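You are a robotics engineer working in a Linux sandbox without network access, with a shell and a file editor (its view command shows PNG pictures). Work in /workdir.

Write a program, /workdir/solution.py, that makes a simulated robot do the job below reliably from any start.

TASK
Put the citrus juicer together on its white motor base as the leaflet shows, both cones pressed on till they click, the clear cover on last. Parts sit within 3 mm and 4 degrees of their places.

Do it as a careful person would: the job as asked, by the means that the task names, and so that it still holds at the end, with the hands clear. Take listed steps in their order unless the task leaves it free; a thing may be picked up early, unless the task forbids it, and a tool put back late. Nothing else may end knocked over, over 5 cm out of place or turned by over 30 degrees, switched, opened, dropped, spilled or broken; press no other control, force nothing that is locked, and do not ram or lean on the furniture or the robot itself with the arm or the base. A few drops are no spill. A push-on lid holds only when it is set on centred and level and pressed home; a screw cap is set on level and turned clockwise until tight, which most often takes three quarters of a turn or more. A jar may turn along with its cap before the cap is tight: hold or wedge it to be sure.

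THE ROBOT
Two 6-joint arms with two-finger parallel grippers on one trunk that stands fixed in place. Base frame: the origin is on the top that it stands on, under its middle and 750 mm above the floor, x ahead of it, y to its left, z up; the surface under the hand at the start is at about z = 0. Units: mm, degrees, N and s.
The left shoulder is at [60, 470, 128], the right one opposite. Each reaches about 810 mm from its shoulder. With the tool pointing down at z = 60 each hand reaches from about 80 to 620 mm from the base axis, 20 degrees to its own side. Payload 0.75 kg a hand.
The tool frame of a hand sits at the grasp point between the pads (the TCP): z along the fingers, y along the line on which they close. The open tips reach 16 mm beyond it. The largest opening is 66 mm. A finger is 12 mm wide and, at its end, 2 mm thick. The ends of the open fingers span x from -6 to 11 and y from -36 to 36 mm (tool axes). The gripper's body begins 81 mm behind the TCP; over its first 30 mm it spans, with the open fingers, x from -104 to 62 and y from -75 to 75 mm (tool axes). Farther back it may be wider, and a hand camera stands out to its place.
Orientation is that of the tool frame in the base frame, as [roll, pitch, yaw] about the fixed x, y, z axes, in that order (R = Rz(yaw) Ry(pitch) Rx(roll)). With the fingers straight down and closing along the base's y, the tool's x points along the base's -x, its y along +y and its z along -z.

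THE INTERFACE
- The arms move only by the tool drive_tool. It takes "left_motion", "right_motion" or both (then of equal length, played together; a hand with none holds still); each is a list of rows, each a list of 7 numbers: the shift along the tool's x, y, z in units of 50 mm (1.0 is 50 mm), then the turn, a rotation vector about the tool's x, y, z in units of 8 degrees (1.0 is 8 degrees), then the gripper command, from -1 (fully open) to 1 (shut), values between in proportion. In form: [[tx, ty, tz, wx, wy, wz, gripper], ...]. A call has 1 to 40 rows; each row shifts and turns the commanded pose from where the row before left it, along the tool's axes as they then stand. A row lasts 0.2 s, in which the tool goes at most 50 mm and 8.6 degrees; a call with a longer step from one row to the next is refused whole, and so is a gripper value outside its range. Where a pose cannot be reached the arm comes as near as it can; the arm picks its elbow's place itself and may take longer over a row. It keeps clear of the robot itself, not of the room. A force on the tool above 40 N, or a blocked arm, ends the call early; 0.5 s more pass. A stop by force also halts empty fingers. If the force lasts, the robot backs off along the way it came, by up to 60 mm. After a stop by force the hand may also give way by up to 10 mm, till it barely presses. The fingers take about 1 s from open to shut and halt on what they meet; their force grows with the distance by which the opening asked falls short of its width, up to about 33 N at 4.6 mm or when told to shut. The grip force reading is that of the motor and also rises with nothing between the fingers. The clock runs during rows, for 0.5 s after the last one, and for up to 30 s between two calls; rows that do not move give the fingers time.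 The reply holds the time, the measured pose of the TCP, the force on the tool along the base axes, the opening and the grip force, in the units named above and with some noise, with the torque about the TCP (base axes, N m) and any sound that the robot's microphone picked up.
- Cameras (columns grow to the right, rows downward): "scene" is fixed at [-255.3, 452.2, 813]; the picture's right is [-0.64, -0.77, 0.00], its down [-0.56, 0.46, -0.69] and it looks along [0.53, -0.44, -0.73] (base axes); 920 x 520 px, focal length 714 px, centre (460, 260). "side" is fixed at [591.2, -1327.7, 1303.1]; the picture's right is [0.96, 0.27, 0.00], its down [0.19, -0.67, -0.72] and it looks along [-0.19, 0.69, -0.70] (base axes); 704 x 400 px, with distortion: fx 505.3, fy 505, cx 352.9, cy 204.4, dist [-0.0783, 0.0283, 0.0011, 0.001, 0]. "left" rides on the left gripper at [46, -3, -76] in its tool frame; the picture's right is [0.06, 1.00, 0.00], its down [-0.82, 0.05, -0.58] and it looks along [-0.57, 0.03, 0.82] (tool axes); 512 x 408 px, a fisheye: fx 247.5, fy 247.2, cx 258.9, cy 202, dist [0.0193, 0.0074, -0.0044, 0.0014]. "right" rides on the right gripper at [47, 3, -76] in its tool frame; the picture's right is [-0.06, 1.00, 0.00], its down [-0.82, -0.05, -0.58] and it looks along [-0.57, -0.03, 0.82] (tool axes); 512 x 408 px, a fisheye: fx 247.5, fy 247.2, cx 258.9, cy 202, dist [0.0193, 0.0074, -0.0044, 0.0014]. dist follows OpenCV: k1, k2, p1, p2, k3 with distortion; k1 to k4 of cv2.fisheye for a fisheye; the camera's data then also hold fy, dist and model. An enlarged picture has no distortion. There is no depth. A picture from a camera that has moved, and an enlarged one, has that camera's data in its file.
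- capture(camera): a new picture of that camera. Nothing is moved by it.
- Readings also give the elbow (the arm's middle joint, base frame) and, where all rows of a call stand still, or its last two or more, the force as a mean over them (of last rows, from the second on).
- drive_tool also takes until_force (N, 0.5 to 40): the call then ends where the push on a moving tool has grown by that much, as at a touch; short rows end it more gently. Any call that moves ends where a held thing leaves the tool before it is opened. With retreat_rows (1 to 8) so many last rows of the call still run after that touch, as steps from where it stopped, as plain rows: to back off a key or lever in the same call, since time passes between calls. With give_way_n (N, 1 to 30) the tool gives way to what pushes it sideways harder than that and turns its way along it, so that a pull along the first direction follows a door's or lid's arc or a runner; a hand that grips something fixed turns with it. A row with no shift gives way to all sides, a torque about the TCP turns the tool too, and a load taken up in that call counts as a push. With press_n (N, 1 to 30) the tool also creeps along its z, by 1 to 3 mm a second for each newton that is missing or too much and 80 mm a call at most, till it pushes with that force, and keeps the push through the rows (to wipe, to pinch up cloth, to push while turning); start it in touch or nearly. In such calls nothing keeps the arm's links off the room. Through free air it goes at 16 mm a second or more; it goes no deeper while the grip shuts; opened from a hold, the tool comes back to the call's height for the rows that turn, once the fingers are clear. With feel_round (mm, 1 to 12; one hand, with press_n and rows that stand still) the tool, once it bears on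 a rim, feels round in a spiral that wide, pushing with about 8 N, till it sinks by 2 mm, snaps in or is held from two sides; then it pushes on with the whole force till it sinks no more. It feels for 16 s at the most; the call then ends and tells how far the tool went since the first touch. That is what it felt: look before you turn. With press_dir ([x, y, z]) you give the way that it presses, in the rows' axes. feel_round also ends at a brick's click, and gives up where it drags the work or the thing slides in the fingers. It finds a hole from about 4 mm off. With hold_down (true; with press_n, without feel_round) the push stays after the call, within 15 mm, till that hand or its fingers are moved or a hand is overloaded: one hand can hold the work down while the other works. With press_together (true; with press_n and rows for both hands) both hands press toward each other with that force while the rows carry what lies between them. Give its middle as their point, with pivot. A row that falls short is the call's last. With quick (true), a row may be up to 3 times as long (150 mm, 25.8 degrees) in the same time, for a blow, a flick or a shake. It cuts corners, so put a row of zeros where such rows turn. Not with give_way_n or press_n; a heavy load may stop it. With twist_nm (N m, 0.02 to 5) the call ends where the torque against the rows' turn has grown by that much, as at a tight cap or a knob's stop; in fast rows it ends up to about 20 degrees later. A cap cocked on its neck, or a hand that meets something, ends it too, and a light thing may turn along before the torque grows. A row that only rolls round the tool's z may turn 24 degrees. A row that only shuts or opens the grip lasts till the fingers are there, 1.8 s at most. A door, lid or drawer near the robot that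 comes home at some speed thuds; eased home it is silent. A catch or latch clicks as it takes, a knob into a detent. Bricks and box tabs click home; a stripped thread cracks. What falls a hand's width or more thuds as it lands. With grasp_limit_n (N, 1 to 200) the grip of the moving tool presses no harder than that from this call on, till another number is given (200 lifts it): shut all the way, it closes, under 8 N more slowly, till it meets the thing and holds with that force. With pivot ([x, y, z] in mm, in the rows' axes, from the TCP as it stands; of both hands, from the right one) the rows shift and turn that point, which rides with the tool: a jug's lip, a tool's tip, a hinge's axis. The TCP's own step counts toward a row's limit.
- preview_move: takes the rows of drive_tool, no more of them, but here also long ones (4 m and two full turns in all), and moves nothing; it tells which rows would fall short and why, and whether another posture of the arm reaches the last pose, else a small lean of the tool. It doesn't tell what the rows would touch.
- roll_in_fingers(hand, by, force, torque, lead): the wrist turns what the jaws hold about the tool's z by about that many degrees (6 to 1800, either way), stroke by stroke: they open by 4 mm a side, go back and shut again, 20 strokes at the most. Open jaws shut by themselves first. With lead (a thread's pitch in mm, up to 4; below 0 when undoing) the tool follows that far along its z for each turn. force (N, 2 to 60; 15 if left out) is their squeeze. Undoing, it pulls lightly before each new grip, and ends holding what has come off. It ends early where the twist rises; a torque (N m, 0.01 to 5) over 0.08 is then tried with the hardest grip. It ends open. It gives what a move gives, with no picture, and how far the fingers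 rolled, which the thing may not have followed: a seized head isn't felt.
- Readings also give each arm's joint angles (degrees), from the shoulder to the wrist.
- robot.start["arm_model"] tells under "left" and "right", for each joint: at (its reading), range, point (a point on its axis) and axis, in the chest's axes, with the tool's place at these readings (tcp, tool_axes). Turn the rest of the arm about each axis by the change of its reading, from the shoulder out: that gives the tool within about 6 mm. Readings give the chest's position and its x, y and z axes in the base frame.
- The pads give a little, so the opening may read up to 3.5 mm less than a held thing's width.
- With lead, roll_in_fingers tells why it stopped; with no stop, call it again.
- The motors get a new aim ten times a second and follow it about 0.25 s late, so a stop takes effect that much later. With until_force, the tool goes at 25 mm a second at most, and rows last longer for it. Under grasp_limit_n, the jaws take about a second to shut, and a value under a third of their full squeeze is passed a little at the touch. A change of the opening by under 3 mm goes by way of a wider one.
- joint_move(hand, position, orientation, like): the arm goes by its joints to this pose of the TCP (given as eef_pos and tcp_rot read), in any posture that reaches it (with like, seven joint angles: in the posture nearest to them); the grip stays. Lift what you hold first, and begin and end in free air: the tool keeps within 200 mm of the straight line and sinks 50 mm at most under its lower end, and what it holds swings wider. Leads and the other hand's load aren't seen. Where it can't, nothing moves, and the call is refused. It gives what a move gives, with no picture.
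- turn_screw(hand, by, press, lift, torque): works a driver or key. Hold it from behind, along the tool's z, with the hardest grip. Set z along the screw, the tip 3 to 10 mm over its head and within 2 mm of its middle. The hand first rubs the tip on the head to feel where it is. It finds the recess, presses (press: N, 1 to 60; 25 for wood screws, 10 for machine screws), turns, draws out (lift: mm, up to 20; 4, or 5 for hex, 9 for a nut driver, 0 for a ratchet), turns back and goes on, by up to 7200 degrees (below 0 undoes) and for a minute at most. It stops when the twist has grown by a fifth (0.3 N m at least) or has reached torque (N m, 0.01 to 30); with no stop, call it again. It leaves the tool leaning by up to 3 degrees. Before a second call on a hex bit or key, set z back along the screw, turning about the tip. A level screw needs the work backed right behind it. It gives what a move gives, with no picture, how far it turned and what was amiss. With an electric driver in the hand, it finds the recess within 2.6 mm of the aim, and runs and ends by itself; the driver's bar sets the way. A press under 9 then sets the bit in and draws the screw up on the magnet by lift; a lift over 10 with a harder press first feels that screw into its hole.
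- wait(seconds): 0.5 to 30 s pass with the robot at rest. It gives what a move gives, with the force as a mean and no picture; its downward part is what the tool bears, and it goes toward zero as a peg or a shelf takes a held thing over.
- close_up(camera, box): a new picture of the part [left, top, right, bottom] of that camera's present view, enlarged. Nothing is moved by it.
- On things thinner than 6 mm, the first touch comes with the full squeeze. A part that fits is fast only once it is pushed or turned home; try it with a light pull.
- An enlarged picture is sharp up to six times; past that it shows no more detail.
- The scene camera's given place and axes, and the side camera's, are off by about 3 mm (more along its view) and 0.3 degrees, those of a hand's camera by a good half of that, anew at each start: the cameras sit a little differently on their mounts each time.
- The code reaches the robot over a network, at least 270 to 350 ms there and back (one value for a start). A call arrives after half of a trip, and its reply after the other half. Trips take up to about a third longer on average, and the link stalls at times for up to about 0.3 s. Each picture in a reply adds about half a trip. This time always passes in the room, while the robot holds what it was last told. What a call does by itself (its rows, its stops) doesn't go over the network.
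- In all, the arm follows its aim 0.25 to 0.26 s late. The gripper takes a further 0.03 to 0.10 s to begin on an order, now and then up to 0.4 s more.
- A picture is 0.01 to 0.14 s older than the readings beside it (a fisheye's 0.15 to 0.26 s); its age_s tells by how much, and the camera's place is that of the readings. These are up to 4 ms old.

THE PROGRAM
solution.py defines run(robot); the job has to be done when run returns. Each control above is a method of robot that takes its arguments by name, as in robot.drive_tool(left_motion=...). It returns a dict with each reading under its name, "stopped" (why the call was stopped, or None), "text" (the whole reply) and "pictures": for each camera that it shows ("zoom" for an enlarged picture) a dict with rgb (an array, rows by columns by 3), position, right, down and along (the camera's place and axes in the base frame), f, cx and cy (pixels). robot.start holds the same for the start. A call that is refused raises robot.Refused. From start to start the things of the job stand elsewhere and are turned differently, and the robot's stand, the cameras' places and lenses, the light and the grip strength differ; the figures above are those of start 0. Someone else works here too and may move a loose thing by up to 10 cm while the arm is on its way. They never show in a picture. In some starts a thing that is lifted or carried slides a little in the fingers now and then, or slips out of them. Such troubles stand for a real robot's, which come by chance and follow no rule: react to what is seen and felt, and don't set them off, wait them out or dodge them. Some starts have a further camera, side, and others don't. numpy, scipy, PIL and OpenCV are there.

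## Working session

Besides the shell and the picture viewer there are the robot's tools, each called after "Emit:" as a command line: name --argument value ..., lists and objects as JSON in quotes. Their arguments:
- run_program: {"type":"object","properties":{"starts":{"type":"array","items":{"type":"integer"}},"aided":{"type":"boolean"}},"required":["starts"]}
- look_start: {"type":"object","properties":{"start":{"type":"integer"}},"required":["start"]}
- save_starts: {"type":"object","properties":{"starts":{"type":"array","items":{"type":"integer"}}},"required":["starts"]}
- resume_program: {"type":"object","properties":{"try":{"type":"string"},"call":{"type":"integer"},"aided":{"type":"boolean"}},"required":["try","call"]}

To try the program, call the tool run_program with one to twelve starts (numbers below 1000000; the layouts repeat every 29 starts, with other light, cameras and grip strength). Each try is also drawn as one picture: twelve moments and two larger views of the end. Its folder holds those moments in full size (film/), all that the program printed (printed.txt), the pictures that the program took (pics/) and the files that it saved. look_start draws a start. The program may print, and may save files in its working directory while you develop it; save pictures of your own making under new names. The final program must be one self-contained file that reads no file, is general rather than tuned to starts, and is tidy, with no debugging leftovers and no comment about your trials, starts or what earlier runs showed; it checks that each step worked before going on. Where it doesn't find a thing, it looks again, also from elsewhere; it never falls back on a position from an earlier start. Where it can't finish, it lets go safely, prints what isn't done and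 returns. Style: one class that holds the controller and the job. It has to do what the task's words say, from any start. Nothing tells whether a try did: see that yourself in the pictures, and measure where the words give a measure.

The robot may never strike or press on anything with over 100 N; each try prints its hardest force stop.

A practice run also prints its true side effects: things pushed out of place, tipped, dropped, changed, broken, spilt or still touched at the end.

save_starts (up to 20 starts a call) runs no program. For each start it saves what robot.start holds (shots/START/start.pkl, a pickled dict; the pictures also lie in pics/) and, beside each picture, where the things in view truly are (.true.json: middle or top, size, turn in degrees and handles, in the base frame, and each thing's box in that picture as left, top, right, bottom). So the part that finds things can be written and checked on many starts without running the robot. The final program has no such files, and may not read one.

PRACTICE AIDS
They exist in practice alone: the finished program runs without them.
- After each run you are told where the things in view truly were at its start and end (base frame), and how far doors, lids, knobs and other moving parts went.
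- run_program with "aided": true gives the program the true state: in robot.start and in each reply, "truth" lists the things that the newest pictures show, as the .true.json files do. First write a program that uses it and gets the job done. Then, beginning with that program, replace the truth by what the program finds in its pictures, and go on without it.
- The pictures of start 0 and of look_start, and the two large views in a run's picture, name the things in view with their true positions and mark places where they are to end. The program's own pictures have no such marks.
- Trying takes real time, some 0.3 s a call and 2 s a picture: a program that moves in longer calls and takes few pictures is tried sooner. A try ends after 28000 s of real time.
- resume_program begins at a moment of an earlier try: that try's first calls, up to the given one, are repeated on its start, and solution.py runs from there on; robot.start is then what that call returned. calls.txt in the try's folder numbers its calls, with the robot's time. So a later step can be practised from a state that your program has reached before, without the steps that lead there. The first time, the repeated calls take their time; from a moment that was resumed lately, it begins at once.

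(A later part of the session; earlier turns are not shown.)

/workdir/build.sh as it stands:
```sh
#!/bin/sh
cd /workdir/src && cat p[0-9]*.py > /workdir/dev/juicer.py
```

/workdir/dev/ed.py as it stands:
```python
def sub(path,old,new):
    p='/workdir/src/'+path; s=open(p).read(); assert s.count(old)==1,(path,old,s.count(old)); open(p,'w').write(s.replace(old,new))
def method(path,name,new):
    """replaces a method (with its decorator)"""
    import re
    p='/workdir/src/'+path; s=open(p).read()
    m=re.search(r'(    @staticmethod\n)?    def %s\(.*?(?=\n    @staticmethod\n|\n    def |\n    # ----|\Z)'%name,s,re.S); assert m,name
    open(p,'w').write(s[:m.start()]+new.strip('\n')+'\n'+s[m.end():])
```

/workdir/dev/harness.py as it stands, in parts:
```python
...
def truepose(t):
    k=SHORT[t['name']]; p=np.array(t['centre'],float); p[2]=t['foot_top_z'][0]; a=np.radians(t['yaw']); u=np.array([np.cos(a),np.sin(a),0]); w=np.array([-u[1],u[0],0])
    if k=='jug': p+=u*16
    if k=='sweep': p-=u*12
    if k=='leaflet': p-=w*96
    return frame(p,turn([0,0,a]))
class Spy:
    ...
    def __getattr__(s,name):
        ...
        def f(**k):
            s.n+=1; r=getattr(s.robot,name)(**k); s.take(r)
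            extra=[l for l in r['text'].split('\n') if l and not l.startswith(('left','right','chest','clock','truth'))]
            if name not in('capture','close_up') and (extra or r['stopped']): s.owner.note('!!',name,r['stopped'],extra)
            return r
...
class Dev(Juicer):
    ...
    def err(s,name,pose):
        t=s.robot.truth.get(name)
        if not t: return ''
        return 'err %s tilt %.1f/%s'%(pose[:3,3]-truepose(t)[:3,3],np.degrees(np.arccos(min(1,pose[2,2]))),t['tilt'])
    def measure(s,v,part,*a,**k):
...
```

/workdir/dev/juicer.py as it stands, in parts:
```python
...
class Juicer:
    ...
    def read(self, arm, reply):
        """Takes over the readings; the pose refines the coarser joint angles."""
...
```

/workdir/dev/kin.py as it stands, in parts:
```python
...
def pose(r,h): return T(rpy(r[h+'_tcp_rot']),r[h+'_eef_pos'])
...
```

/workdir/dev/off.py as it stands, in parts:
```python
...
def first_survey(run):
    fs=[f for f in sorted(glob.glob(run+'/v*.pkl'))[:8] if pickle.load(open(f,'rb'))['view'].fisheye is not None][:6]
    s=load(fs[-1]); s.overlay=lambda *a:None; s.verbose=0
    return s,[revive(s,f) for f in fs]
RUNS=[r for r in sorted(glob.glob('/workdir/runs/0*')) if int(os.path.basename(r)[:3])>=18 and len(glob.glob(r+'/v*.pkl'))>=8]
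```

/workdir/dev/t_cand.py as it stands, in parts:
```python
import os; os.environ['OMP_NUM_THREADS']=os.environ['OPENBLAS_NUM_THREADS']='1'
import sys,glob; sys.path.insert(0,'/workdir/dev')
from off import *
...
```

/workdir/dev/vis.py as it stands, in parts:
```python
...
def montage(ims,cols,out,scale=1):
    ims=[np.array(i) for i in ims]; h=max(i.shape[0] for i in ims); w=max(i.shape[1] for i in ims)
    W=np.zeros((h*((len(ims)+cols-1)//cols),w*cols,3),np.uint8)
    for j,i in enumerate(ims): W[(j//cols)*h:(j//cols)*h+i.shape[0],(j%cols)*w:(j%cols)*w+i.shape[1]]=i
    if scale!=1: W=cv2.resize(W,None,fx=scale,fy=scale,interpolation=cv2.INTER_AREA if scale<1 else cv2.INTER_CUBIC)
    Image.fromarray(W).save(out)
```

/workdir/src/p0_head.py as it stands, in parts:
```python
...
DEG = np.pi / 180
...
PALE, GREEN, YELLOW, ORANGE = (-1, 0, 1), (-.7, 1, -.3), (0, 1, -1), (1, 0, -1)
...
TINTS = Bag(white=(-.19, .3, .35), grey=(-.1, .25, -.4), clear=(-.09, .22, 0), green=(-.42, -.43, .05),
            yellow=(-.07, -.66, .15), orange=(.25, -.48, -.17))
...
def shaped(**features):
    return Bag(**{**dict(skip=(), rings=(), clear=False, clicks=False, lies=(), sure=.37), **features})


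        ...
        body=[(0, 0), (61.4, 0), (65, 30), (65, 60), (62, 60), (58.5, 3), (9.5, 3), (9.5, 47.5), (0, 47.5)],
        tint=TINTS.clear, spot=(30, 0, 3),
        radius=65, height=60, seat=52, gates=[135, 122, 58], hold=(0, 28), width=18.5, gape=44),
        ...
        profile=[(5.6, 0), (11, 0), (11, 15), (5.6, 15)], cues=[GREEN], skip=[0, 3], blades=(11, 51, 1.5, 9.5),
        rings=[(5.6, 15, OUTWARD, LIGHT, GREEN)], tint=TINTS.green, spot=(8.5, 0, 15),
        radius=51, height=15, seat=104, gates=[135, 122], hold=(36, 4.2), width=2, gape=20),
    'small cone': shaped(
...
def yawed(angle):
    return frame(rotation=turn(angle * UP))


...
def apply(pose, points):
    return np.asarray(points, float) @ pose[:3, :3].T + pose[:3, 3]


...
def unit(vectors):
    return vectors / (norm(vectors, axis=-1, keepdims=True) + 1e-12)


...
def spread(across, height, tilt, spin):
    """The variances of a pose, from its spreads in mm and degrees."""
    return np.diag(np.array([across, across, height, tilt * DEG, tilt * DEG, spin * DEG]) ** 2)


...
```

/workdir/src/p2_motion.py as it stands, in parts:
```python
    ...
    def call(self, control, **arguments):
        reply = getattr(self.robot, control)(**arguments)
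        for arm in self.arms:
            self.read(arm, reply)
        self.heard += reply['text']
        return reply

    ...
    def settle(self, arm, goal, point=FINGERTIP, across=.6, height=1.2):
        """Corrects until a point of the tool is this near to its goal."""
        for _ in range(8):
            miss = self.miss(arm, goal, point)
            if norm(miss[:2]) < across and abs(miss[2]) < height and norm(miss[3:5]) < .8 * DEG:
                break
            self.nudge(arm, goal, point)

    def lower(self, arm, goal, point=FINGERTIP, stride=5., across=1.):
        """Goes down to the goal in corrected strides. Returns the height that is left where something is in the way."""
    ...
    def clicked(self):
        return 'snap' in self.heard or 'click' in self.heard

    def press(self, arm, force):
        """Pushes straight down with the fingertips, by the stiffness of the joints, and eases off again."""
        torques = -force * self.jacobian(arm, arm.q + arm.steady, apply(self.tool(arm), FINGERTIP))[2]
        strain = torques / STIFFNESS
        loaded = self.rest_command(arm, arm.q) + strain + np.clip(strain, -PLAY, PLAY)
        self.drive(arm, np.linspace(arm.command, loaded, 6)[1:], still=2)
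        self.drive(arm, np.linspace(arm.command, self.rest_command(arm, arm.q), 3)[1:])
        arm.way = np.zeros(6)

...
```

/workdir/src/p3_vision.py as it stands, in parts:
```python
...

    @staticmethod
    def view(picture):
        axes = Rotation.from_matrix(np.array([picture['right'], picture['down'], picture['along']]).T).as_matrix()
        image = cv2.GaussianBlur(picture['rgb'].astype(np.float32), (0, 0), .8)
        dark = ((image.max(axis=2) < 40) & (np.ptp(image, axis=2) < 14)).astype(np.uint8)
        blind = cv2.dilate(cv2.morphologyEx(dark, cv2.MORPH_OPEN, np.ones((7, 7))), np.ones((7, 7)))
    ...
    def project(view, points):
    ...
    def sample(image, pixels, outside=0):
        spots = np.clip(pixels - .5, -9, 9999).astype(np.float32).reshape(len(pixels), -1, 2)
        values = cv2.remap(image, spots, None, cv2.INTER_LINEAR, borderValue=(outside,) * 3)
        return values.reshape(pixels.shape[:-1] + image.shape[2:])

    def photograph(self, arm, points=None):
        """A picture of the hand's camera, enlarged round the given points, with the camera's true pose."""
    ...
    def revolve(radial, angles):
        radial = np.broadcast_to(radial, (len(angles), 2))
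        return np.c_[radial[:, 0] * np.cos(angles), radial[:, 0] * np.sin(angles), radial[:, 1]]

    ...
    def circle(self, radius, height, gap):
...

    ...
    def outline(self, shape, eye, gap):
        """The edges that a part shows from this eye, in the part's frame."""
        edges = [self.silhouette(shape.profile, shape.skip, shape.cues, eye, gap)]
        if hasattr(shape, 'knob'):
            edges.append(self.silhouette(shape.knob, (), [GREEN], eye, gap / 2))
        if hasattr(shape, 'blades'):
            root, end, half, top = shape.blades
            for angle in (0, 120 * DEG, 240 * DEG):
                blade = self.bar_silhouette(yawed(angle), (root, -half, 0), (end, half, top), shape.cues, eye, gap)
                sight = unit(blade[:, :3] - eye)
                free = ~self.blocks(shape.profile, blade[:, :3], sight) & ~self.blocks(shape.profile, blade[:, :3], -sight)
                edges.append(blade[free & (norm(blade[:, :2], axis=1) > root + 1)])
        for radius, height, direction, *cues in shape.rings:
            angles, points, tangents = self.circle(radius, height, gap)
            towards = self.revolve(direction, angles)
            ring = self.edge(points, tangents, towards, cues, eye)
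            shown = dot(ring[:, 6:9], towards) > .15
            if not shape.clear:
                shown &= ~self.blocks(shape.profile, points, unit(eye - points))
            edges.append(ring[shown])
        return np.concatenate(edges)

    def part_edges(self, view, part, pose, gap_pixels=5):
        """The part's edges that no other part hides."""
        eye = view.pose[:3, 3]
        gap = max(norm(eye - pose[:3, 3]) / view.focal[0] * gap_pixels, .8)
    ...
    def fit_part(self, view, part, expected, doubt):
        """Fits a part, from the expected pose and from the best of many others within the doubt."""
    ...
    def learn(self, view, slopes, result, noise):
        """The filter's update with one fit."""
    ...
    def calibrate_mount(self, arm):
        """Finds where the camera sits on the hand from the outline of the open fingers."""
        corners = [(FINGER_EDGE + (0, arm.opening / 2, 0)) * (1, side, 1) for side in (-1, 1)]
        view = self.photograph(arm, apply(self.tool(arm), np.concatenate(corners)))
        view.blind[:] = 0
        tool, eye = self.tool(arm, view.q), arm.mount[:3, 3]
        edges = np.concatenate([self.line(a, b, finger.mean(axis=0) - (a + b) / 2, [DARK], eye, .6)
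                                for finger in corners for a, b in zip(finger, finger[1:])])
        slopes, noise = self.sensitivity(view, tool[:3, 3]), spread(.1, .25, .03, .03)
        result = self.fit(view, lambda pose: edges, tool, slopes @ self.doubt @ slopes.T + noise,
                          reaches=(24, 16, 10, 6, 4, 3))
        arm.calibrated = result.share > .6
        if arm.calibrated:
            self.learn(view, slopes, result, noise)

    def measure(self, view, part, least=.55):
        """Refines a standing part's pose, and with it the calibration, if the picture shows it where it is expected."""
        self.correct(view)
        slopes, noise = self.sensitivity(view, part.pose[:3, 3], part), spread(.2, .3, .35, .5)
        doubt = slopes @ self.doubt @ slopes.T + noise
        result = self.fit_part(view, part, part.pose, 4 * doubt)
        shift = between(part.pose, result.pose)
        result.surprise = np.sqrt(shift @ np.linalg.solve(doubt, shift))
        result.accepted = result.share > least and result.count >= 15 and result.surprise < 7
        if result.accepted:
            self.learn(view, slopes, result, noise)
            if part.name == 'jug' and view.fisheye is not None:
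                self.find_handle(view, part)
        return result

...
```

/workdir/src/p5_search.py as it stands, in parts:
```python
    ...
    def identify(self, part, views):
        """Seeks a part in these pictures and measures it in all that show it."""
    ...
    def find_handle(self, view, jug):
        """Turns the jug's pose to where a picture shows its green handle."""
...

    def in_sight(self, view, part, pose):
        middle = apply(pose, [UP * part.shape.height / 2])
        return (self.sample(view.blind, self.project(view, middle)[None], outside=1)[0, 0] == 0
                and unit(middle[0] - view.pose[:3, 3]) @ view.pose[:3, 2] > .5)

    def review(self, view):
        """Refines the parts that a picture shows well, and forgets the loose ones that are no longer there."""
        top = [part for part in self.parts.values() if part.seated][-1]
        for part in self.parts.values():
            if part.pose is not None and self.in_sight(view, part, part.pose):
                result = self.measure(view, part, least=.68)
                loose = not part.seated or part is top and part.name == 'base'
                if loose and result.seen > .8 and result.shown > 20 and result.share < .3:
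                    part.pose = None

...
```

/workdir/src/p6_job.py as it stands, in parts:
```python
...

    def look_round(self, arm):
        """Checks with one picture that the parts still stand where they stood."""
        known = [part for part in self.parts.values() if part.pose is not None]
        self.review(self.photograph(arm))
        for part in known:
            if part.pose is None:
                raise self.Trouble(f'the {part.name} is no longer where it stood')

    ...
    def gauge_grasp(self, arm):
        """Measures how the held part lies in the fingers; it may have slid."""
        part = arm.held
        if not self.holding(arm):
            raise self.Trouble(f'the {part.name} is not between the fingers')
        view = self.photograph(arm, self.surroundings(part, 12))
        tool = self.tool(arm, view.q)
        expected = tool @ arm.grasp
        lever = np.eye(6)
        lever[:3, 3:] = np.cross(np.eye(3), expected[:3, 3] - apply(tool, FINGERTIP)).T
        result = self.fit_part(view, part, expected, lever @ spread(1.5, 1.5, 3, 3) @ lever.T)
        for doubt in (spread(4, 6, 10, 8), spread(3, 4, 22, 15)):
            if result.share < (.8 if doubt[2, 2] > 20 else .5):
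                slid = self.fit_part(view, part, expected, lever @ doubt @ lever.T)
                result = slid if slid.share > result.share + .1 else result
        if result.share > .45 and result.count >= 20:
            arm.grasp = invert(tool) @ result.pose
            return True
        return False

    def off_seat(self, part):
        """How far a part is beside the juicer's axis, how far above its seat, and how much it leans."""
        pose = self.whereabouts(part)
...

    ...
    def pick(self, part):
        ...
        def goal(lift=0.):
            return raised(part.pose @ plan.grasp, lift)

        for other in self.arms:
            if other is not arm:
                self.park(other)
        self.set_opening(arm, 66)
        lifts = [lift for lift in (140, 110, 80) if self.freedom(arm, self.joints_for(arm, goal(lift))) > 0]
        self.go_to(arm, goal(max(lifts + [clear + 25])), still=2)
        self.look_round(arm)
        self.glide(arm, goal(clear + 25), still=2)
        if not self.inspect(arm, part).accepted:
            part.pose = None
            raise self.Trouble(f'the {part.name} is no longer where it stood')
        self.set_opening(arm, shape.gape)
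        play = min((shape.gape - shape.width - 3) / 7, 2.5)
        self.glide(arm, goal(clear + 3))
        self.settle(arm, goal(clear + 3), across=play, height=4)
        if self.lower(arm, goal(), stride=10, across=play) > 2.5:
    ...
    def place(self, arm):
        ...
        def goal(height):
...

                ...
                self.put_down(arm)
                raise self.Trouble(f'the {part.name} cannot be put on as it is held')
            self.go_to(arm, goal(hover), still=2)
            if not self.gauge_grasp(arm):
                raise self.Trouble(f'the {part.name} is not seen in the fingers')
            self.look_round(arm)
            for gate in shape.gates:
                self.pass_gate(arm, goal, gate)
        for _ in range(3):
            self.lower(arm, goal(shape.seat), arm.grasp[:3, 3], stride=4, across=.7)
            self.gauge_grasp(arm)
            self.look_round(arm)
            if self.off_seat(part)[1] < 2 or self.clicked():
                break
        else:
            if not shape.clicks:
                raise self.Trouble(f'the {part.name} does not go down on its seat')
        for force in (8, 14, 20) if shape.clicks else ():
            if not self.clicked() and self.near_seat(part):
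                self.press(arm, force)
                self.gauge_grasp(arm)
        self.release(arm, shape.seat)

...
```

```bash
cd /workdir && cat > /tmp/e.py <<'E'
import sys; sys.path.insert(0,'/workdir/dev')
from ed import *
sub('p3_vision.py',"""            edges.append(ring[shown])
        return np.concatenate(edges)
""","""            edges.append(ring[shown])
        edges = np.concatenate(edges)
        if hasattr(shape, 'blades') and unit(eye)[2] > .85:  # from above, the sweep's walls mirror what is below
            return edges[edges[:, 2] >= shape.blades[3] - .1]
        return edges
""")
sub('p3_vision.py',"""            if part.name == 'jug' and view.fisheye is not None:
                self.find_handle(view, part)
""","""            if part.shape.spokes and view.fisheye is not None:
                self.find_turn(view, part)
""")
method('p5_search.py','find_handle','''
    def find_turn(self, view, part):
        """Turns a part's pose to where a picture shows its green spokes: the jug's handle or the sweep's blades."""
        directions, inner, outer, height = part.shape.spokes
        angles = np.arange(-180, 180, 2) * DEG / len(directions)
        points = np.stack([apply(part.pose, self.revolve((radius, height), angles + direction * DEG))
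                           for radius in np.linspace(inner, outer, 6) for direction in directions])
        pixels = self.project(view, points)
        green = self.sample(view.logs, pixels) @ GREEN
        green = np.mean(np.clip(green - np.median(green), 0, .25) * (self.sample(view.blind, pixels, outside=1) == 0), 0)
        green = cv2.GaussianBlur(np.tile(green, 3), (0, 0), 2)[len(angles):-len(angles), 0]
        if green.max() > .08 + green[len(angles) // 2]:
            part.pose = part.pose @ yawed(angles[green.argmax()])
''')
sub('p0_head.py',"lies=(), sure=.37)","lies=(), sure=.37, spokes=None)")
sub('p0_head.py',"tint=TINTS.clear, spot=(30, 0, 3),","tint=TINTS.clear, spot=(30, 0, 3), spokes=([180], 70, 90, 58),")
sub('p0_head.py',"tint=TINTS.green, spot=(8.5, 0, 15),","tint=TINTS.green, spot=(8.5, 0, 15),\n        spokes=([0, 120, 240], 18, 46, 6),")
sub('p5_search.py',"""                if loose and result.seen > .8 and result.shown > 20 and result.share < .3:""","""                steep = unit(view.pose[:3, 3] - part.pose[:3, 3])[2] > .5
                if loose and steep and result.seen > .8 and result.shown > 20 and result.share < .3:""")
method('p6_job.py','look_round','''
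    def look_round(self, arm, part):
        """Refines the known parts with one wide picture, and checks that this one still stands where it stood."""
        self.review(self.photograph(arm))
        if part.pose is None:
            raise self.Trouble(f'the {part.name} is no longer where it stood')
''')
sub('p6_job.py',"""still=2)
        self.look_round(arm)
        self.glide""","""still=2)
        self.look_round(arm, part)
        self.glide""")
sub('p6_job.py',"""        self.look_round(arm)
        self.settle(arm, goal(), across=.9)""","""        self.look_round(arm, part)
        self.settle(arm, goal(), across=.9)""")
sub('p6_job.py',"""            self.look_round(arm)
        raise self.Trouble(f'the {part.name} catches""","""            self.look_round(arm, self.parts['base'])
        raise self.Trouble(f'the {part.name} catches""")
sub('p6_job.py',"""            self.look_round(arm)
            for gate""","""            self.look_round(arm, self.parts['base'])
            for gate""")
sub('p6_job.py',"""        for _ in range(3):
            self.lower(arm, goal(shape.seat), arm.grasp[:3, 3], stride=4, across=.7)
            self.gauge_grasp(arm)
            self.look_round(arm)
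            if self.off_seat(part)[1] < 2 or self.clicked():
                break
        else:
            if not shape.clicks:
                raise self.Trouble(f'the {part.name} does not go down on its seat')
""","""        for _ in range(3):
            self.lower(arm, goal(shape.seat), arm.grasp[:3, 3], stride=4, across=.7)
            self.gauge_grasp(arm)
            if self.off_seat(part)[1] < 2 or self.clicked():
                break
            self.look_round(arm, self.parts['base'])
        if self.off_seat(part)[1] > 8:
            raise self.Trouble(f'the {part.name} does not go down on its seat')
""")
sub('p6_job.py',"""        for doubt in (spread(4, 6, 10, 8), spread(3, 4, 22, 15)):
            if result.share < (.8 if doubt[2, 2] > 20 else .5):
                slid = self.fit_part(view, part, expected, lever @ doubt @ lever.T)
                result = slid if slid.share > result.share + .1 else result
""","""        for doubt in (spread(4, 6, 10, 8), spread(3, 4, 22, 15)):
            if result.share < .7:
                slid = self.fit_part(view, part, expected, lever @ doubt @ lever.T)
                result = slid if slid.share > result.share + .15 else result
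""")
sub('p2_motion.py',"self.heard += reply['text']","self.heard += reply['text'] or ''")
sub('p2_motion.py',"self.heard += reply['text'] or ''","self.heard += reply['text']")
E
python3 /tmp/e.py; ./build.sh; cd dev; sed -i "s/if name not in('capture','close_up') and (extra or r\['stopped'\])/if 'heard' in r['text'] or r['stopped'] or name not in('capture','close_up') and extra/" harness.py
python3 - <<'E'
import re
p='/workdir/dev/harness.py'; s=open(p).read()
s=s.replace("""return 'err %s tilt %.1f/%s'%(pose[:3,3]-truepose(t)[:3,3],np.degrees(np.arccos(min(1,pose[2,2]))),t['tilt'])""","""per={'jug':360,'sweep':120}.get(name); yaw=' yaw %.0f'%((np.degrees(np.arctan2(pose[1,0],pose[0,0]))-t['yaw']+per/2)%per-per/2) if per else ''
        return 'err %s tilt %.1f/%s'%(pose[:3,3]-truepose(t)[:3,3],np.degrees(np.arccos(min(1,pose[2,2]))),t['tilt'])+yaw""")
open(p,'w').write(s)
E
cat t_cand.py; cat > t_yaw.py <<'E'
from off import *
for run in RUNS[int(sys.argv[1])::2]:
    s,views=first_survey(run); s.surveys=1; out=[]
    for p in s.parts.values(): p.origin=None
    for name in ('jug','sweep'):
        s.note=lambda *a:None
        s.identify(s.parts[name],views); p=s.parts[name]
        out.append(s.err(name,p.pose) if p.pose is not None else 'none')
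    print(os.path.basename(run),out,flush=True)
E
python3 t_yaw.py 0 > /tmp/a.txt & python3 t_yaw.py 1 > /tmp/b.txt; wait; cat /tmp/a.txt /tmp/b.txt
```

```text
import os; os.environ['OMP_NUM_THREADS']=os.environ['OPENBLAS_NUM_THREADS']='1'
import sys,glob; sys.path.insert(0,'/workdir/dev')
from off import *
from multiprocessing import Pool
cv2.setNumThreads(1)
def one(run):
    s,views=first_survey(run); s.note=lambda *a:None; out=[]; orig=s.candidates
    def spy(*a):
        s.c=list(orig(*a)); return s.c
    s.candidates=spy
    for names in (('cover','jug','strainer','base'),('large cone','small cone','spindle','sweep')):
        for n in names:
            p=s.parts[n]; t=truepose(s.robot.truth[n])
            s.identify(p,views)
            c=[(q,norm((pose-t)[:2,3])) for q,pose,_ in s.c]
            e=-1 if p.pose is None else norm((p.pose-t)[:2,3])
            out.append('%s %2d/%2d%s'%(n[:2],100*max([q for q,d in c if d<50]+[0]),100*max([q for q,d in c if d>=50]+[0]),'' if 0<=e<35 else ' !!%d'%e))
        for v in views: s.correct(v)
        if s.leaflet is None: s.find_leaflet(views)
        for v in views if s.leaflet is not None else (): s.blank(v,apply(s.leaflet,LEAFLET))
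    return run[-11:]+' '+' '.join(out)+('' if s.leaflet is not None else ' NO LEAFLET')
with Pool(2) as P:
    for r in P.imap(one,[r for r in RUNS if len(sys.argv)<2 or any(a in r for a in sys.argv[1:])]): print(r,flush=True)
018_start30 ['err [-1.1 31.1 -0. ] tilt 0.0/0 yaw -1', 'err [-9.2 28.8 -0. ] tilt 0.0/0 yaw -1']
018_start32 ['err [-2.6 -8.4 -0. ] tilt 0.0/0 yaw -2', 'err [ 2.6 -8.3 -0. ] tilt 0.0/0 yaw -1']
018_start35 ['err [-11.    0.9  -0. ] tilt 0.0/0 yaw 3', 'err [-6.  -3.3  0. ] tilt 0.0/0 yaw -3']
018_start38 ['err [ 7.7  6.3 -0. ] tilt 0.0/0 yaw 2', 'err [ 8.2  0.6 -0. ] tilt 0.0/0 yaw 0']
018_start42 ['err [ 8.2 -0.3 -0. ] tilt 0.0/0 yaw -1', 'err [10.2  0.1 -0. ] tilt 0.0/0 yaw -1']
019_start43 ['err [-5.4  0.7 -0. ] tilt 0.0/0 yaw -4', 'err [-2.6 -0.9 -0. ] tilt 0.0/0 yaw 3']
020_start40 ['err [ 1.7  5.4 -0. ] tilt 0.0/0 yaw -2', 'err [10.5  7.8  0. ] tilt 0.0/0 yaw -0']
020_start45 ['err [ 4.8 11.6 -0. ] tilt 0.0/0 yaw 2', 'err [5.6 9.7 0. ] tilt 0.0/0 yaw -3']
020_start47 ['err [13.7  0.9 -0. ] tilt 0.0/0 yaw 2', 'err [15.   2.6  0. ] tilt 0.0/0 yaw 2']
020_start49 ['err [ 1.7  0.1 -0. ] tilt 0.0/0 yaw 2', 'err [0.2 0.5 0. ] tilt 0.0/0 yaw -2']
024_start46 ['err [13.9  1.9 -0. ] tilt 0.0/0 yaw 1', 'err [11.6  1.7 -0. ] tilt 0.0/0 yaw 2']
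024_start51 ['err [-2.  14.5 -0. ] tilt 0.0/0 yaw -4', 'err [ 8.7  8.1 -0. ] tilt 0.0/0 yaw -0']
018_start31 ['err [-10.1  -1.2  -0. ] tilt 0.0/0 yaw 53', 'err [-7.7 -0.2 -0. ] tilt 0.0/0 yaw -1']
018_start33 ['err [10.2 15.2 -0. ] tilt 0.0/0 yaw 1', 'err [10.7  9.6  0. ] tilt 0.0/0 yaw -1']
018_start36 ['err [-5.  -2.9  0. ] tilt 0.0/0 yaw 109', 'err [-6.1 -1.6 -0. ] tilt 0.0/0 yaw 0']
018_start39 ['err [-7.1 -1.2 -0. ] tilt 0.0/0 yaw 116', 'err [-8.2 -2.3 -0. ] tilt 0.0/0 yaw 1']
018_start54 ['err [12.9 -8.3 -0. ] tilt 0.0/0 yaw 3', 'err [13.4 -1.1 -0. ] tilt 0.0/0 yaw 2']
019_start44 ['err [-23.9  -4.    0. ] tilt 0.0/0 yaw 4', 'err [-28.9  -3.4  -0. ] tilt 0.0/0 yaw 0']
020_start41 ['err [ 3.3 -0.8 -0. ] tilt 0.0/0 yaw 4', 'err [5.  0.1 0. ] tilt 0.0/0 yaw -1']
020_start46 ['err [14.1  2.3 -0. ] tilt 0.0/0 yaw 1', 'err [11.2  1.8 -0. ] tilt 0.0/0 yaw 0']
020_start48 ['err [-11.4   0.4  -0. ] tilt 0.0/0 yaw 0', 'err [-12.3  -0.3  -0. ] tilt 0.0/0 yaw -2']
020_start50 ['err [11.5  1.  -0. ] tilt 0.0/0 yaw 1', 'err [13.9  1.4 -0. ] tilt 0.0/0 yaw -2']
024_start48 ['err [-11.3   0.7   0. ] tilt 0.0/0 yaw 0', 'err [-13.6  -1.   -0. ] tilt 0.0/0 yaw 0']
024_start52 ['err [ 4.3 -1.7 -0. ] tilt 0.0/0 yaw 1', 'err [ 6.9 -1.7 -0. ] tilt 0.0/0 yaw 3']
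```

```bash
cd /workdir/dev && cat > t_yaw2.py <<'E'
from off import *
ims=[]
for run in ('018_start31','018_start36','018_start39'):
    s,views=first_survey('/workdir/runs/'+run); s.surveys=1
    for p in s.parts.values(): p.origin=None
    s.note=lambda *a:None
    o=s.find_turn
    def spy(v,p):
        o(v,p); print(run,s.err('jug',p.pose))
        u=s.project(v,p.pose[:3,3]).astype(int); im=np.pad(v.rgb,((120,120),(120,120),(0,0))).copy()
        for a in s.project(v,apply(p.pose,[(-70,0,58),(-90,0,58)])): cv2.circle(im,(int(a[0])+120,int(a[1])+120),2,(255,0,0),-1)
        ims.append(im[u[1]:u[1]+240,u[0]:u[0]+240])
    s.find_turn=spy
    s.identify(s.parts['jug'],views)
from vis import montage
montage([Image.fromarray(i) for i in ims],6,'/workdir/pics/m.png')
E
python3 t_yaw2.py
```

```text
018_start31 err [-9.8  1.5 -0. ] tilt 0.0/0 yaw 3
018_start31 err [-10.1  -1.2  -0. ] tilt 0.0/0 yaw 53
018_start36 err [-5.6 -0.4 -0. ] tilt 0.0/0 yaw 125
018_start36 err [-5.6 -0.8 -0. ] tilt 0.0/0 yaw 1
018_start36 err [-5.  -2.9  0. ] tilt 0.0/0 yaw 109
018_start39 err [-10.5  -2.3  -0. ] tilt 0.0/0 yaw 2
018_start39 err [-9.5 -3.  -0. ] tilt 0.0/0 yaw 2
018_start39 err [-7.1 -1.2 -0. ] tilt 0.0/0 yaw 116
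```

View /workdir/pics/m.png

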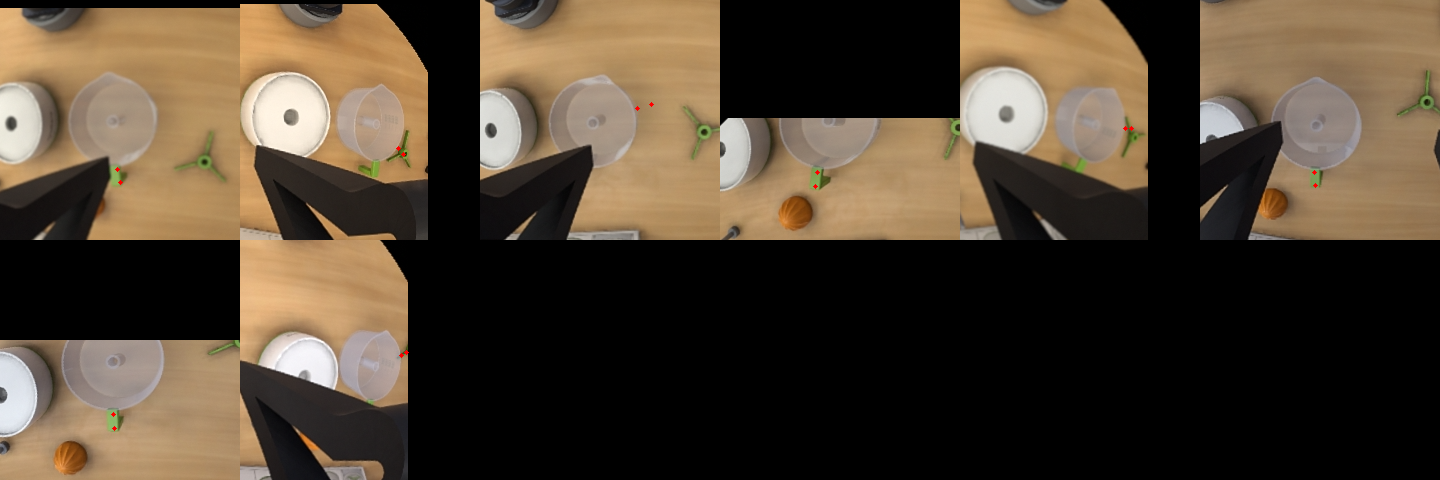

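```bash
cd /workdir && cat > /tmp/e.py <<'E'
import sys; sys.path.insert(0,'/workdir/dev')
from ed import *
sub('p3_vision.py',"""            self.learn(view, slopes, result, noise)
            if part.shape.spokes and view.fisheye is not None:
                self.find_turn(view, part)
""","""            self.learn(view, slopes, result, noise)
        if part.shape.spokes and result.share > .35 and self.steepness(view, part) > .8 and view.fisheye is not None:
            self.find_turn(view, part)
""")
sub('p5_search.py',"""                steep = unit(view.pose[:3, 3] - part.pose[:3, 3])[2] > .5
                if loose and steep and result.seen > .8 and result.shown > 20 and result.share < .3:""","""                plain = self.steepness(view, part) > .5 and result.seen > .8 and result.shown > 20
                if loose and plain and result.share < .3:""")
sub('p5_search.py',"""    def in_sight(""","""    @staticmethod
    def steepness(view, part):
        return unit(view.pose[:3, 3] - part.pose[:3, 3])[2]

    def in_sight(""")
E
python3 /tmp/e.py; ./build.sh; cd dev; python3 t_yaw.py 0 > /tmp/a.txt & python3 t_yaw.py 1 > /tmp/b.txt; wait; cat /tmp/a.txt /tmp/b.txt | sed 's/err \[[^]]*\] tilt [0-9./]*//g' | tr '\n' ' '
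```

```text
018_start30 [' yaw -1', ' yaw -1'] 018_start32 [' yaw -2', ' yaw -1'] 018_start35 [' yaw -5', ' yaw -3'] 018_start38 [' yaw 2', ' yaw 0'] 018_start42 [' yaw -1', ' yaw -1'] 019_start43 [' yaw -4', ' yaw 3'] 020_start40 [' yaw -2', ' yaw -0'] 020_start45 [' yaw 2', ' yaw -3'] 020_start47 [' yaw 2', ' yaw 2'] 020_start49 [' yaw -0', ' yaw -2'] 024_start46 [' yaw 1', ' yaw 2'] 024_start51 [' yaw -4', ' yaw -0'] 018_start31 [' yaw 3', ' yaw -1'] 018_start33 [' yaw 1', ' yaw -1'] 018_start36 [' yaw 1', ' yaw 0'] 018_start39 [' yaw 2', ' yaw 1'] 018_start54 [' yaw 3', ' yaw 2'] 019_start44 [' yaw 4', ' yaw 0'] 020_start41 [' yaw 4', ' yaw -1'] 020_start46 [' yaw 1', ' yaw 0'] 020_start48 [' yaw 0', ' yaw -2'] 020_start50 [' yaw 1', ' yaw -2'] 024_start48 [' yaw 0', ' yaw 0'] 024_start52 [' yaw 1', ' yaw 3'] 
```

Emit:
run_program --starts '[48,46,51,52]' --aided true

```text
start 48: the program crashed; ended at 13 s after 6 calls; force stops 0; side effects: none; picture: runs/025_start48/film.png
truly, at the start (base frame, mm): juicer motor base middle [213.0, -64.0, 29.0], turned -95.0 degrees; drive spindle middle [390.0, -40.0, 48.0], turned 84.0 degrees; juicer jug middle [218.0, 174.0, 30.0], turned 172.0 degrees; pulp strainer middle [205.0, -236.0, 11.0], turned 90.0 degrees; pulp sweep middle [443.0, 319.0, 8.0], turned -173.0 degrees; juicer cover middle [327.0, -482.0, 40.0], turned 127.0 degrees; small juicing cone middle [346.0, -157.0, 17.0], turned 50.0 degrees; large juicing cone middle [383.0, 71.0, 24.0], turned 102.0 degrees; pepper mill knob middle [298.0, 390.0, 9.0], turned 90.0 degrees; mill spring middle [218.0, 370.0, 8.0], turned 90.0 degrees; leaflet middle [557.0, -29.0, 133.0], turned -89.0 degrees; pepper grinder ring middle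 [313.0, 465.0, 7.0], turned 90.0 degrees; pepper mill foot middle [213.0, 443.0, 10.0], turned 90.0 degrees; pepper mill body middle [233.0, 530.0, 44.0], turned 90.0 degrees; pepper mill head middle [333.0, 553.0, 17.0], turned -90.0 degrees
truly, at the end (base frame, mm): juicer motor base middle [213.0, -64.0, 29.0], turned -95.0 degrees; drive spindle middle [390.0, -40.0, 48.0], turned 84.0 degrees; juicer jug middle [218.0, 174.0, 30.0], turned 172.0 degrees; pulp strainer middle [205.0, -236.0, 11.0], turned 90.0 degrees; pulp sweep middle [443.0, 319.0, 8.0], turned -173.0 degrees; juicer cover middle [327.0, -482.0, 40.0], turned 127.0 degrees; small juicing cone middle [346.0, -157.0, 17.0], turned 50.0 degrees; large juicing cone middle [383.0, 71.0, 24.0], turned 102.0 degrees; mill spring middle [218.0, 370.0, 8.0], turned 90.0 degrees; pepper mill knob middle [298.0, 390.0, 9.0], turned 90.0 degrees; pepper mill foot middle [213.0, 443.0, 10.0], turned 90.0 degrees; pepper grinder ring middle [313.0, 465.0, 7.0], turned 90.0 degrees; pepper mill body middle [233.0, 530.0, 44.0], turned 90.0 degrees; spinach cannelloni middle [162.0, -722.0, 22.0], turned -91.0 degrees
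Traceback (most recent call last):
  File "solution.py", line 4, in run
    s=Dev(robot); s.verbose=2; s.run()
                               ~~~~~^^
  File "/workdir/dev/juicer.py", line 1340, in run
    self.install(self.parts[name])
    ~~~~~~~~~~~~^^^^^^^^^^^^^^^^^^
  File "/workdir/dev/harness.py", line 81, in install
    s.checkpoint(part.name); super().install(part)
                             ~~~~~~~~~~~~~~~^^^^^^
  File "/workdir/dev/juicer.py", line 1320, in install
    self.survey(part)
    ~~~~~~~~~~~^^^^^^
  File "/workdir/dev/juicer.py", line 1088, in survey
    views = self.overlook(shift, heading)
  File "/workdir/dev/juicer.py", line 1075, in overlook
    self.calibrate_mount(arm)
    ~~~~~~~~~~~~~~~~~~~~^^^^^
  File "/workdir/dev/juicer.py", line 741, in calibrate_mount
    view = self.photograph(arm, apply(self.tool(arm), np.concatenate(corners)))
  File "/workdir/dev/harness.py", line 34, in photograph
    v=super().photograph(arm,points); v.n=s.robot.n; v.drawn=None
  File "/workdir/dev/juicer.py", line 449, in photograph
    view = self.view(self.call('close_up', camera=arm.name, box=box)['pictures']['zoom'])
                     ~~~~~~~~~^^^^^^^^^^^^^^^^^^^^^^^^^^^^^^^^^^^^^^
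  File "/workdir/dev/juicer.py", line 256, in call
    self.read(arm, reply)
    ~~~~~~~~~^^^^^^^^^^^^
  File "/workdir/dev/juicer.py", line 242, in read
    q = np.array(reply[arm.name + '_joint angles'])[JOINTS] * DEG
                 ~~~~~^^^^^^^^^^^^^^^^^^^^^^^^^^^^
KeyError: 'left_joint angles'

start 46: the program crashed; ended at 14 s after 6 calls; force stops 0; side effects: none; picture: runs/025_start46/film.png
truly, at the start (base frame, mm): juicer motor base middle [243.0, -45.0, 29.0], turned -90.0 degrees; drive spindle middle [357.0, -29.0, 48.0], turned 88.0 degrees; juicer jug middle [269.0, 149.0, 30.0], turned -172.0 degrees; pulp strainer middle [220.0, -211.0, 11.0], turned 94.0 degrees; pulp sweep middle [187.0, 305.0, 8.0], turned 88.0 degrees; juicer cover middle [332.0, -392.0, 40.0], turned 141.0 degrees; small juicing cone middle [346.0, -158.0, 17.0], turned 83.0 degrees; large juicing cone middle [366.0, 31.0, 24.0], turned 93.0 degrees; leaflet middle [540.0, -38.0, 133.0], turned -98.0 degrees; mill spring middle [218.0, 370.0, 8.0], turned 90.0 degrees; pepper mill knob middle [298.0, 390.0, 9.0], turned 90.0 degrees; pepper mill foot middle [213.0, 443.0, 10.0], turned 90.0 degrees; pepper grinder ring middle [313.0, 465.0, 7.0], turned 90.0 degrees; pepper mill body middle [233.0, 530.0, 44.0], turned 90.0 degrees; pepper mill head middle [333.0, 553.0, 17.0], turned -90.0 degrees
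truly, at the end (base frame, mm): juicer motor base middle [243.0, -45.0, 29.0], turned -90.0 degrees; drive spindle middle [357.0, -29.0, 48.0], turned 88.0 degrees; juicer jug middle [269.0, 149.0, 30.0], turned -172.0 degrees; pulp strainer middle [220.0, -211.0, 11.0], turned 94.0 degrees; pulp sweep middle [187.0, 305.0, 8.0], turned 88.0 degrees; juicer cover middle [332.0, -392.0, 40.0], turned 141.0 degrees; small juicing cone middle [346.0, -158.0, 17.0], turned 83.0 degrees; large juicing cone middle [366.0, 31.0, 24.0], turned 93.0 degrees; mill spring middle [218.0, 370.0, 8.0], turned 90.0 degrees; pepper mill knob middle [298.0, 390.0, 9.0], turned 90.0 degrees; pepper mill foot middle [213.0, 443.0, 10.0], turned 90.0 degrees; pepper grinder ring middle [313.0, 465.0, 7.0], turned 90.0 degrees; pepper mill body middle [233.0, 530.0, 44.0], turned 90.0 degrees; spinach cannelloni middle [162.0, -722.0, 22.0], turned -91.0 degrees
Traceback (most recent call last):
  File "solution.py", line 4, in run
    s=Dev(robot); s.verbose=2; s.run()
                               ~~~~~^^
  File "/workdir/dev/juicer.py", line 1340, in run
    self.install(self.parts[name])
    ~~~~~~~~~~~~^^^^^^^^^^^^^^^^^^
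  File "/workdir/dev/harness.py", line 81, in install
    s.checkpoint(part.name); super().install(part)
                             ~~~~~~~~~~~~~~~^^^^^^
  File "/workdir/dev/juicer.py", line 1320, in install
    self.survey(part)
    ~~~~~~~~~~~^^^^^^
  File "/workdir/dev/juicer.py", line 1088, in survey
    views = self.overlook(shift, heading)
  File "/workdir/dev/juicer.py", line 1075, in overlook
    self.calibrate_mount(arm)
    ~~~~~~~~~~~~~~~~~~~~^^^^^
  File "/workdir/dev/juicer.py", line 741, in calibrate_mount
    view = self.photograph(arm, apply(self.tool(arm), np.concatenate(corners)))
  File "/workdir/dev/harness.py", line 34, in photograph
    v=super().photograph(arm,points); v.n=s.robot.n; v.drawn=None
  File "/workdir/dev/juicer.py", line 449, in photograph
    view = self.view(self.call('close_up', camera=arm.name, box=box)['pictures']['zoom'])
                     ~~~~~~~~~^^^^^^^^^^^^^^^^^^^^^^^^^^^^^^^^^^^^^^
  File "/workdir/dev/juicer.py", line 256, in call
    self.read(arm, reply)
    ~~~~~~~~~^^^^^^^^^^^^
  File "/workdir/dev/juicer.py", line 242, in read
    q = np.array(reply[arm.name + '_joint angles'])[JOINTS] * DEG
                 ~~~~~^^^^^^^^^^^^^^^^^^^^^^^^^^^^
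KeyError: 'left_joint angles'

start 51: the program crashed; ended at 12 s after 6 calls; force stops 0; side effects: none; picture: runs/025_start51/film.png
truly, at the start (base frame, mm): juicer motor base middle [189.0, -104.0, 29.0], turned 3.0 degrees; drive spindle middle [327.0, -128.0, 48.0], turned 118.0 degrees; juicer jug middle [166.0, 129.0, 30.0], turned 163.0 degrees; pulp strainer middle [124.0, -275.0, 11.0], turned 84.0 degrees; pulp sweep middle [399.0, 266.0, 8.0], turned -62.0 degrees; juicer cover middle [267.0, -456.0, 40.0], turned 27.0 degrees; small juicing cone middle [359.0, -278.0, 17.0], turned -148.0 degrees; large juicing cone middle [388.0, 32.0, 24.0], turned 71.0 degrees; leaflet middle [550.0, -73.0, 133.0], turned -90.0 degrees; pepper mill knob middle [298.0, 390.0, 9.0], turned 90.0 degrees; mill spring middle [218.0, 370.0, 8.0], turned 90.0 degrees; pepper mill foot middle [213.0, 443.0, 10.0], turned 90.0 degrees; pepper grinder ring middle [313.0, 465.0, 7.0], turned 90.0 degrees; pepper mill body middle [233.0, 530.0, 44.0], turned 90.0 degrees
truly, at the end (base frame, mm): juicer motor base middle [189.0, -104.0, 29.0], turned 3.0 degrees; drive spindle middle [327.0, -128.0, 48.0], turned 118.0 degrees; juicer jug middle [166.0, 129.0, 30.0], turned 163.0 degrees; pulp strainer middle [124.0, -275.0, 11.0], turned 84.0 degrees; pulp sweep middle [399.0, 266.0, 8.0], turned -62.0 degrees; juicer cover middle [267.0, -456.0, 40.0], turned 27.0 degrees; small juicing cone middle [359.0, -278.0, 17.0], turned -148.0 degrees; large juicing cone middle [388.0, 32.0, 24.0], turned 71.0 degrees; mill spring middle [218.0, 370.0, 8.0], turned 90.0 degrees; pepper mill knob middle [298.0, 390.0, 9.0], turned 90.0 degrees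; pepper mill foot middle [213.0, 443.0, 10.0], turned 90.0 degrees; pepper grinder ring middle [313.0, 465.0, 7.0], turned 90.0 degrees; pepper mill body middle [233.0, 530.0, 44.0], turned 90.0 degrees; spinach cannelloni middle [162.0, -722.0, 22.0], turned -91.0 degrees
Traceback (most recent call last):
  File "solution.py", line 4, in run
    s=Dev(robot); s.verbose=2; s.run()
                               ~~~~~^^
  File "/workdir/dev/juicer.py", line 1340, in run
    self.install(self.parts[name])
    ~~~~~~~~~~~~^^^^^^^^^^^^^^^^^^
  File "/workdir/dev/harness.py", line 81, in install
    s.checkpoint(part.name); super().install(part)
                             ~~~~~~~~~~~~~~~^^^^^^
  File "/workdir/dev/juicer.py", line 1320, in install
    self.survey(part)
    ~~~~~~~~~~~^^^^^^
  File "/workdir/dev/juicer.py", line 1088, in survey
    views = self.overlook(shift, heading)
  File "/workdir/dev/juicer.py", line 1075, in overlook
    self.calibrate_mount(arm)
    ~~~~~~~~~~~~~~~~~~~~^^^^^
  File "/workdir/dev/juicer.py", line 741, in calibrate_mount
    view = self.photograph(arm, apply(self.tool(arm), np.concatenate(corners)))
  File "/workdir/dev/harness.py", line 34, in photograph
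    v=super().photograph(arm,points); v.n=s.robot.n; v.drawn=None
  File "/workdir/dev/juicer.py", line 449, in photograph
    view = self.view(self.call('close_up', camera=arm.name, box=box)['pictures']['zoom'])
                     ~~~~~~~~~^^^^^^^^^^^^^^^^^^^^^^^^^^^^^^^^^^^^^^
  File "/workdir/dev/juicer.py", line 256, in call
    self.read(arm, reply)
    ~~~~~~~~~^^^^^^^^^^^^
  File "/workdir/dev/juicer.py", line 242, in read
    q = np.array(reply[arm.name + '_joint angles'])[JOINTS] * DEG
                 ~~~~~^^^^^^^^^^^^^^^^^^^^^^^^^^^^
KeyError: 'left_joint angles'

start 52: the program crashed; ended at 13 s after 6 calls; force stops 0; side effects: none; picture: runs/025_start52/film.png
truly, at the start (base frame, mm): juicer motor base middle [167.0, -41.0, 29.0], turned 83.0 degrees; drive spindle middle [307.0, -153.0, 48.0], turned 108.0 degrees; juicer jug middle [198.0, 149.0, 30.0], turned 170.0 degrees; pulp strainer middle [173.0, -220.0, 11.0], turned 98.0 degrees; pulp sweep middle [411.0, 273.0, 8.0], turned 4.0 degrees; juicer cover middle [278.0, -401.0, 40.0], turned -123.0 degrees; small juicing cone middle [387.0, -112.0, 17.0], turned -41.0 degrees; large juicing cone middle [360.0, 44.0, 24.0], turned 86.0 degrees; leaflet middle [540.0, -9.0, 133.0], turned -90.0 degrees; mill spring middle [218.0, 370.0, 8.0], turned 90.0 degrees; pepper mill knob middle [298.0, 390.0, 9.0], turned 90.0 degrees; pepper mill foot middle [213.0, 443.0, 10.0], turned 90.0 degrees; pepper grinder ring middle [313.0, 465.0, 7.0], turned 90.0 degrees; pepper mill body middle [233.0, 530.0, 44.0], turned 90.0 degrees; pepper mill head middle [333.0, 553.0, 17.0], turned -90.0 degrees
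truly, at the end (base frame, mm): juicer motor base middle [167.0, -41.0, 29.0], turned 83.0 degrees; drive spindle middle [307.0, -153.0, 48.0], turned 108.0 degrees; juicer jug middle [198.0, 149.0, 30.0], turned 170.0 degrees; pulp strainer middle [173.0, -220.0, 11.0], turned 98.0 degrees; pulp sweep middle [411.0, 273.0, 8.0], turned 4.0 degrees; juicer cover middle [278.0, -401.0, 40.0], turned -123.0 degrees; small juicing cone middle [387.0, -112.0, 17.0], turned -41.0 degrees; large juicing cone middle [360.0, 44.0, 24.0], turned 86.0 degrees; mill spring middle [218.0, 370.0, 8.0], turned 90.0 degrees; pepper mill knob middle [298.0, 390.0, 9.0], turned 90.0 degrees; pepper mill foot middle [213.0, 443.0, 10.0], turned 90.0 degrees; pepper grinder ring middle [313.0, 465.0, 7.0], turned 90.0 degrees; pepper mill body middle [233.0, 530.0, 44.0], turned 90.0 degrees; spinach cannelloni middle [162.0, -722.0, 22.0], turned -91.0 degrees
Traceback (most recent call last):
  File "solution.py", line 4, in run
    s=Dev(robot); s.verbose=2; s.run()
                               ~~~~~^^
  File "/workdir/dev/juicer.py", line 1340, in run
    self.install(self.parts[name])
    ~~~~~~~~~~~~^^^^^^^^^^^^^^^^^^
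  File "/workdir/dev/harness.py", line 81, in install
    s.checkpoint(part.name); super().install(part)
                             ~~~~~~~~~~~~~~~^^^^^^
  File "/workdir/dev/juicer.py", line 1320, in install
    self.survey(part)
    ~~~~~~~~~~~^^^^^^
  File "/workdir/dev/juicer.py", line 1088, in survey
    views = self.overlook(shift, heading)
  File "/workdir/dev/juicer.py", line 1075, in overlook
    self.calibrate_mount(arm)
    ~~~~~~~~~~~~~~~~~~~~^^^^^
  File "/workdir/dev/juicer.py", line 741, in calibrate_mount
    view = self.photograph(arm, apply(self.tool(arm), np.concatenate(corners)))
  File "/workdir/dev/harness.py", line 34, in photograph
    v=super().photograph(arm,points); v.n=s.robot.n; v.drawn=None
  File "/workdir/dev/juicer.py", line 449, in photograph
    view = self.view(self.call('close_up', camera=arm.name, box=box)['pictures']['zoom'])
                     ~~~~~~~~~^^^^^^^^^^^^^^^^^^^^^^^^^^^^^^^^^^^^^^
  File "/workdir/dev/juicer.py", line 256, in call
    self.read(arm, reply)
    ~~~~~~~~~^^^^^^^^^^^^
  File "/workdir/dev/juicer.py", line 242, in read
    q = np.array(reply[arm.name + '_joint angles'])[JOINTS] * DEG
                 ~~~~~^^^^^^^^^^^^^^^^^^^^^^^^^^^^
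KeyError: 'left_joint angles'
```

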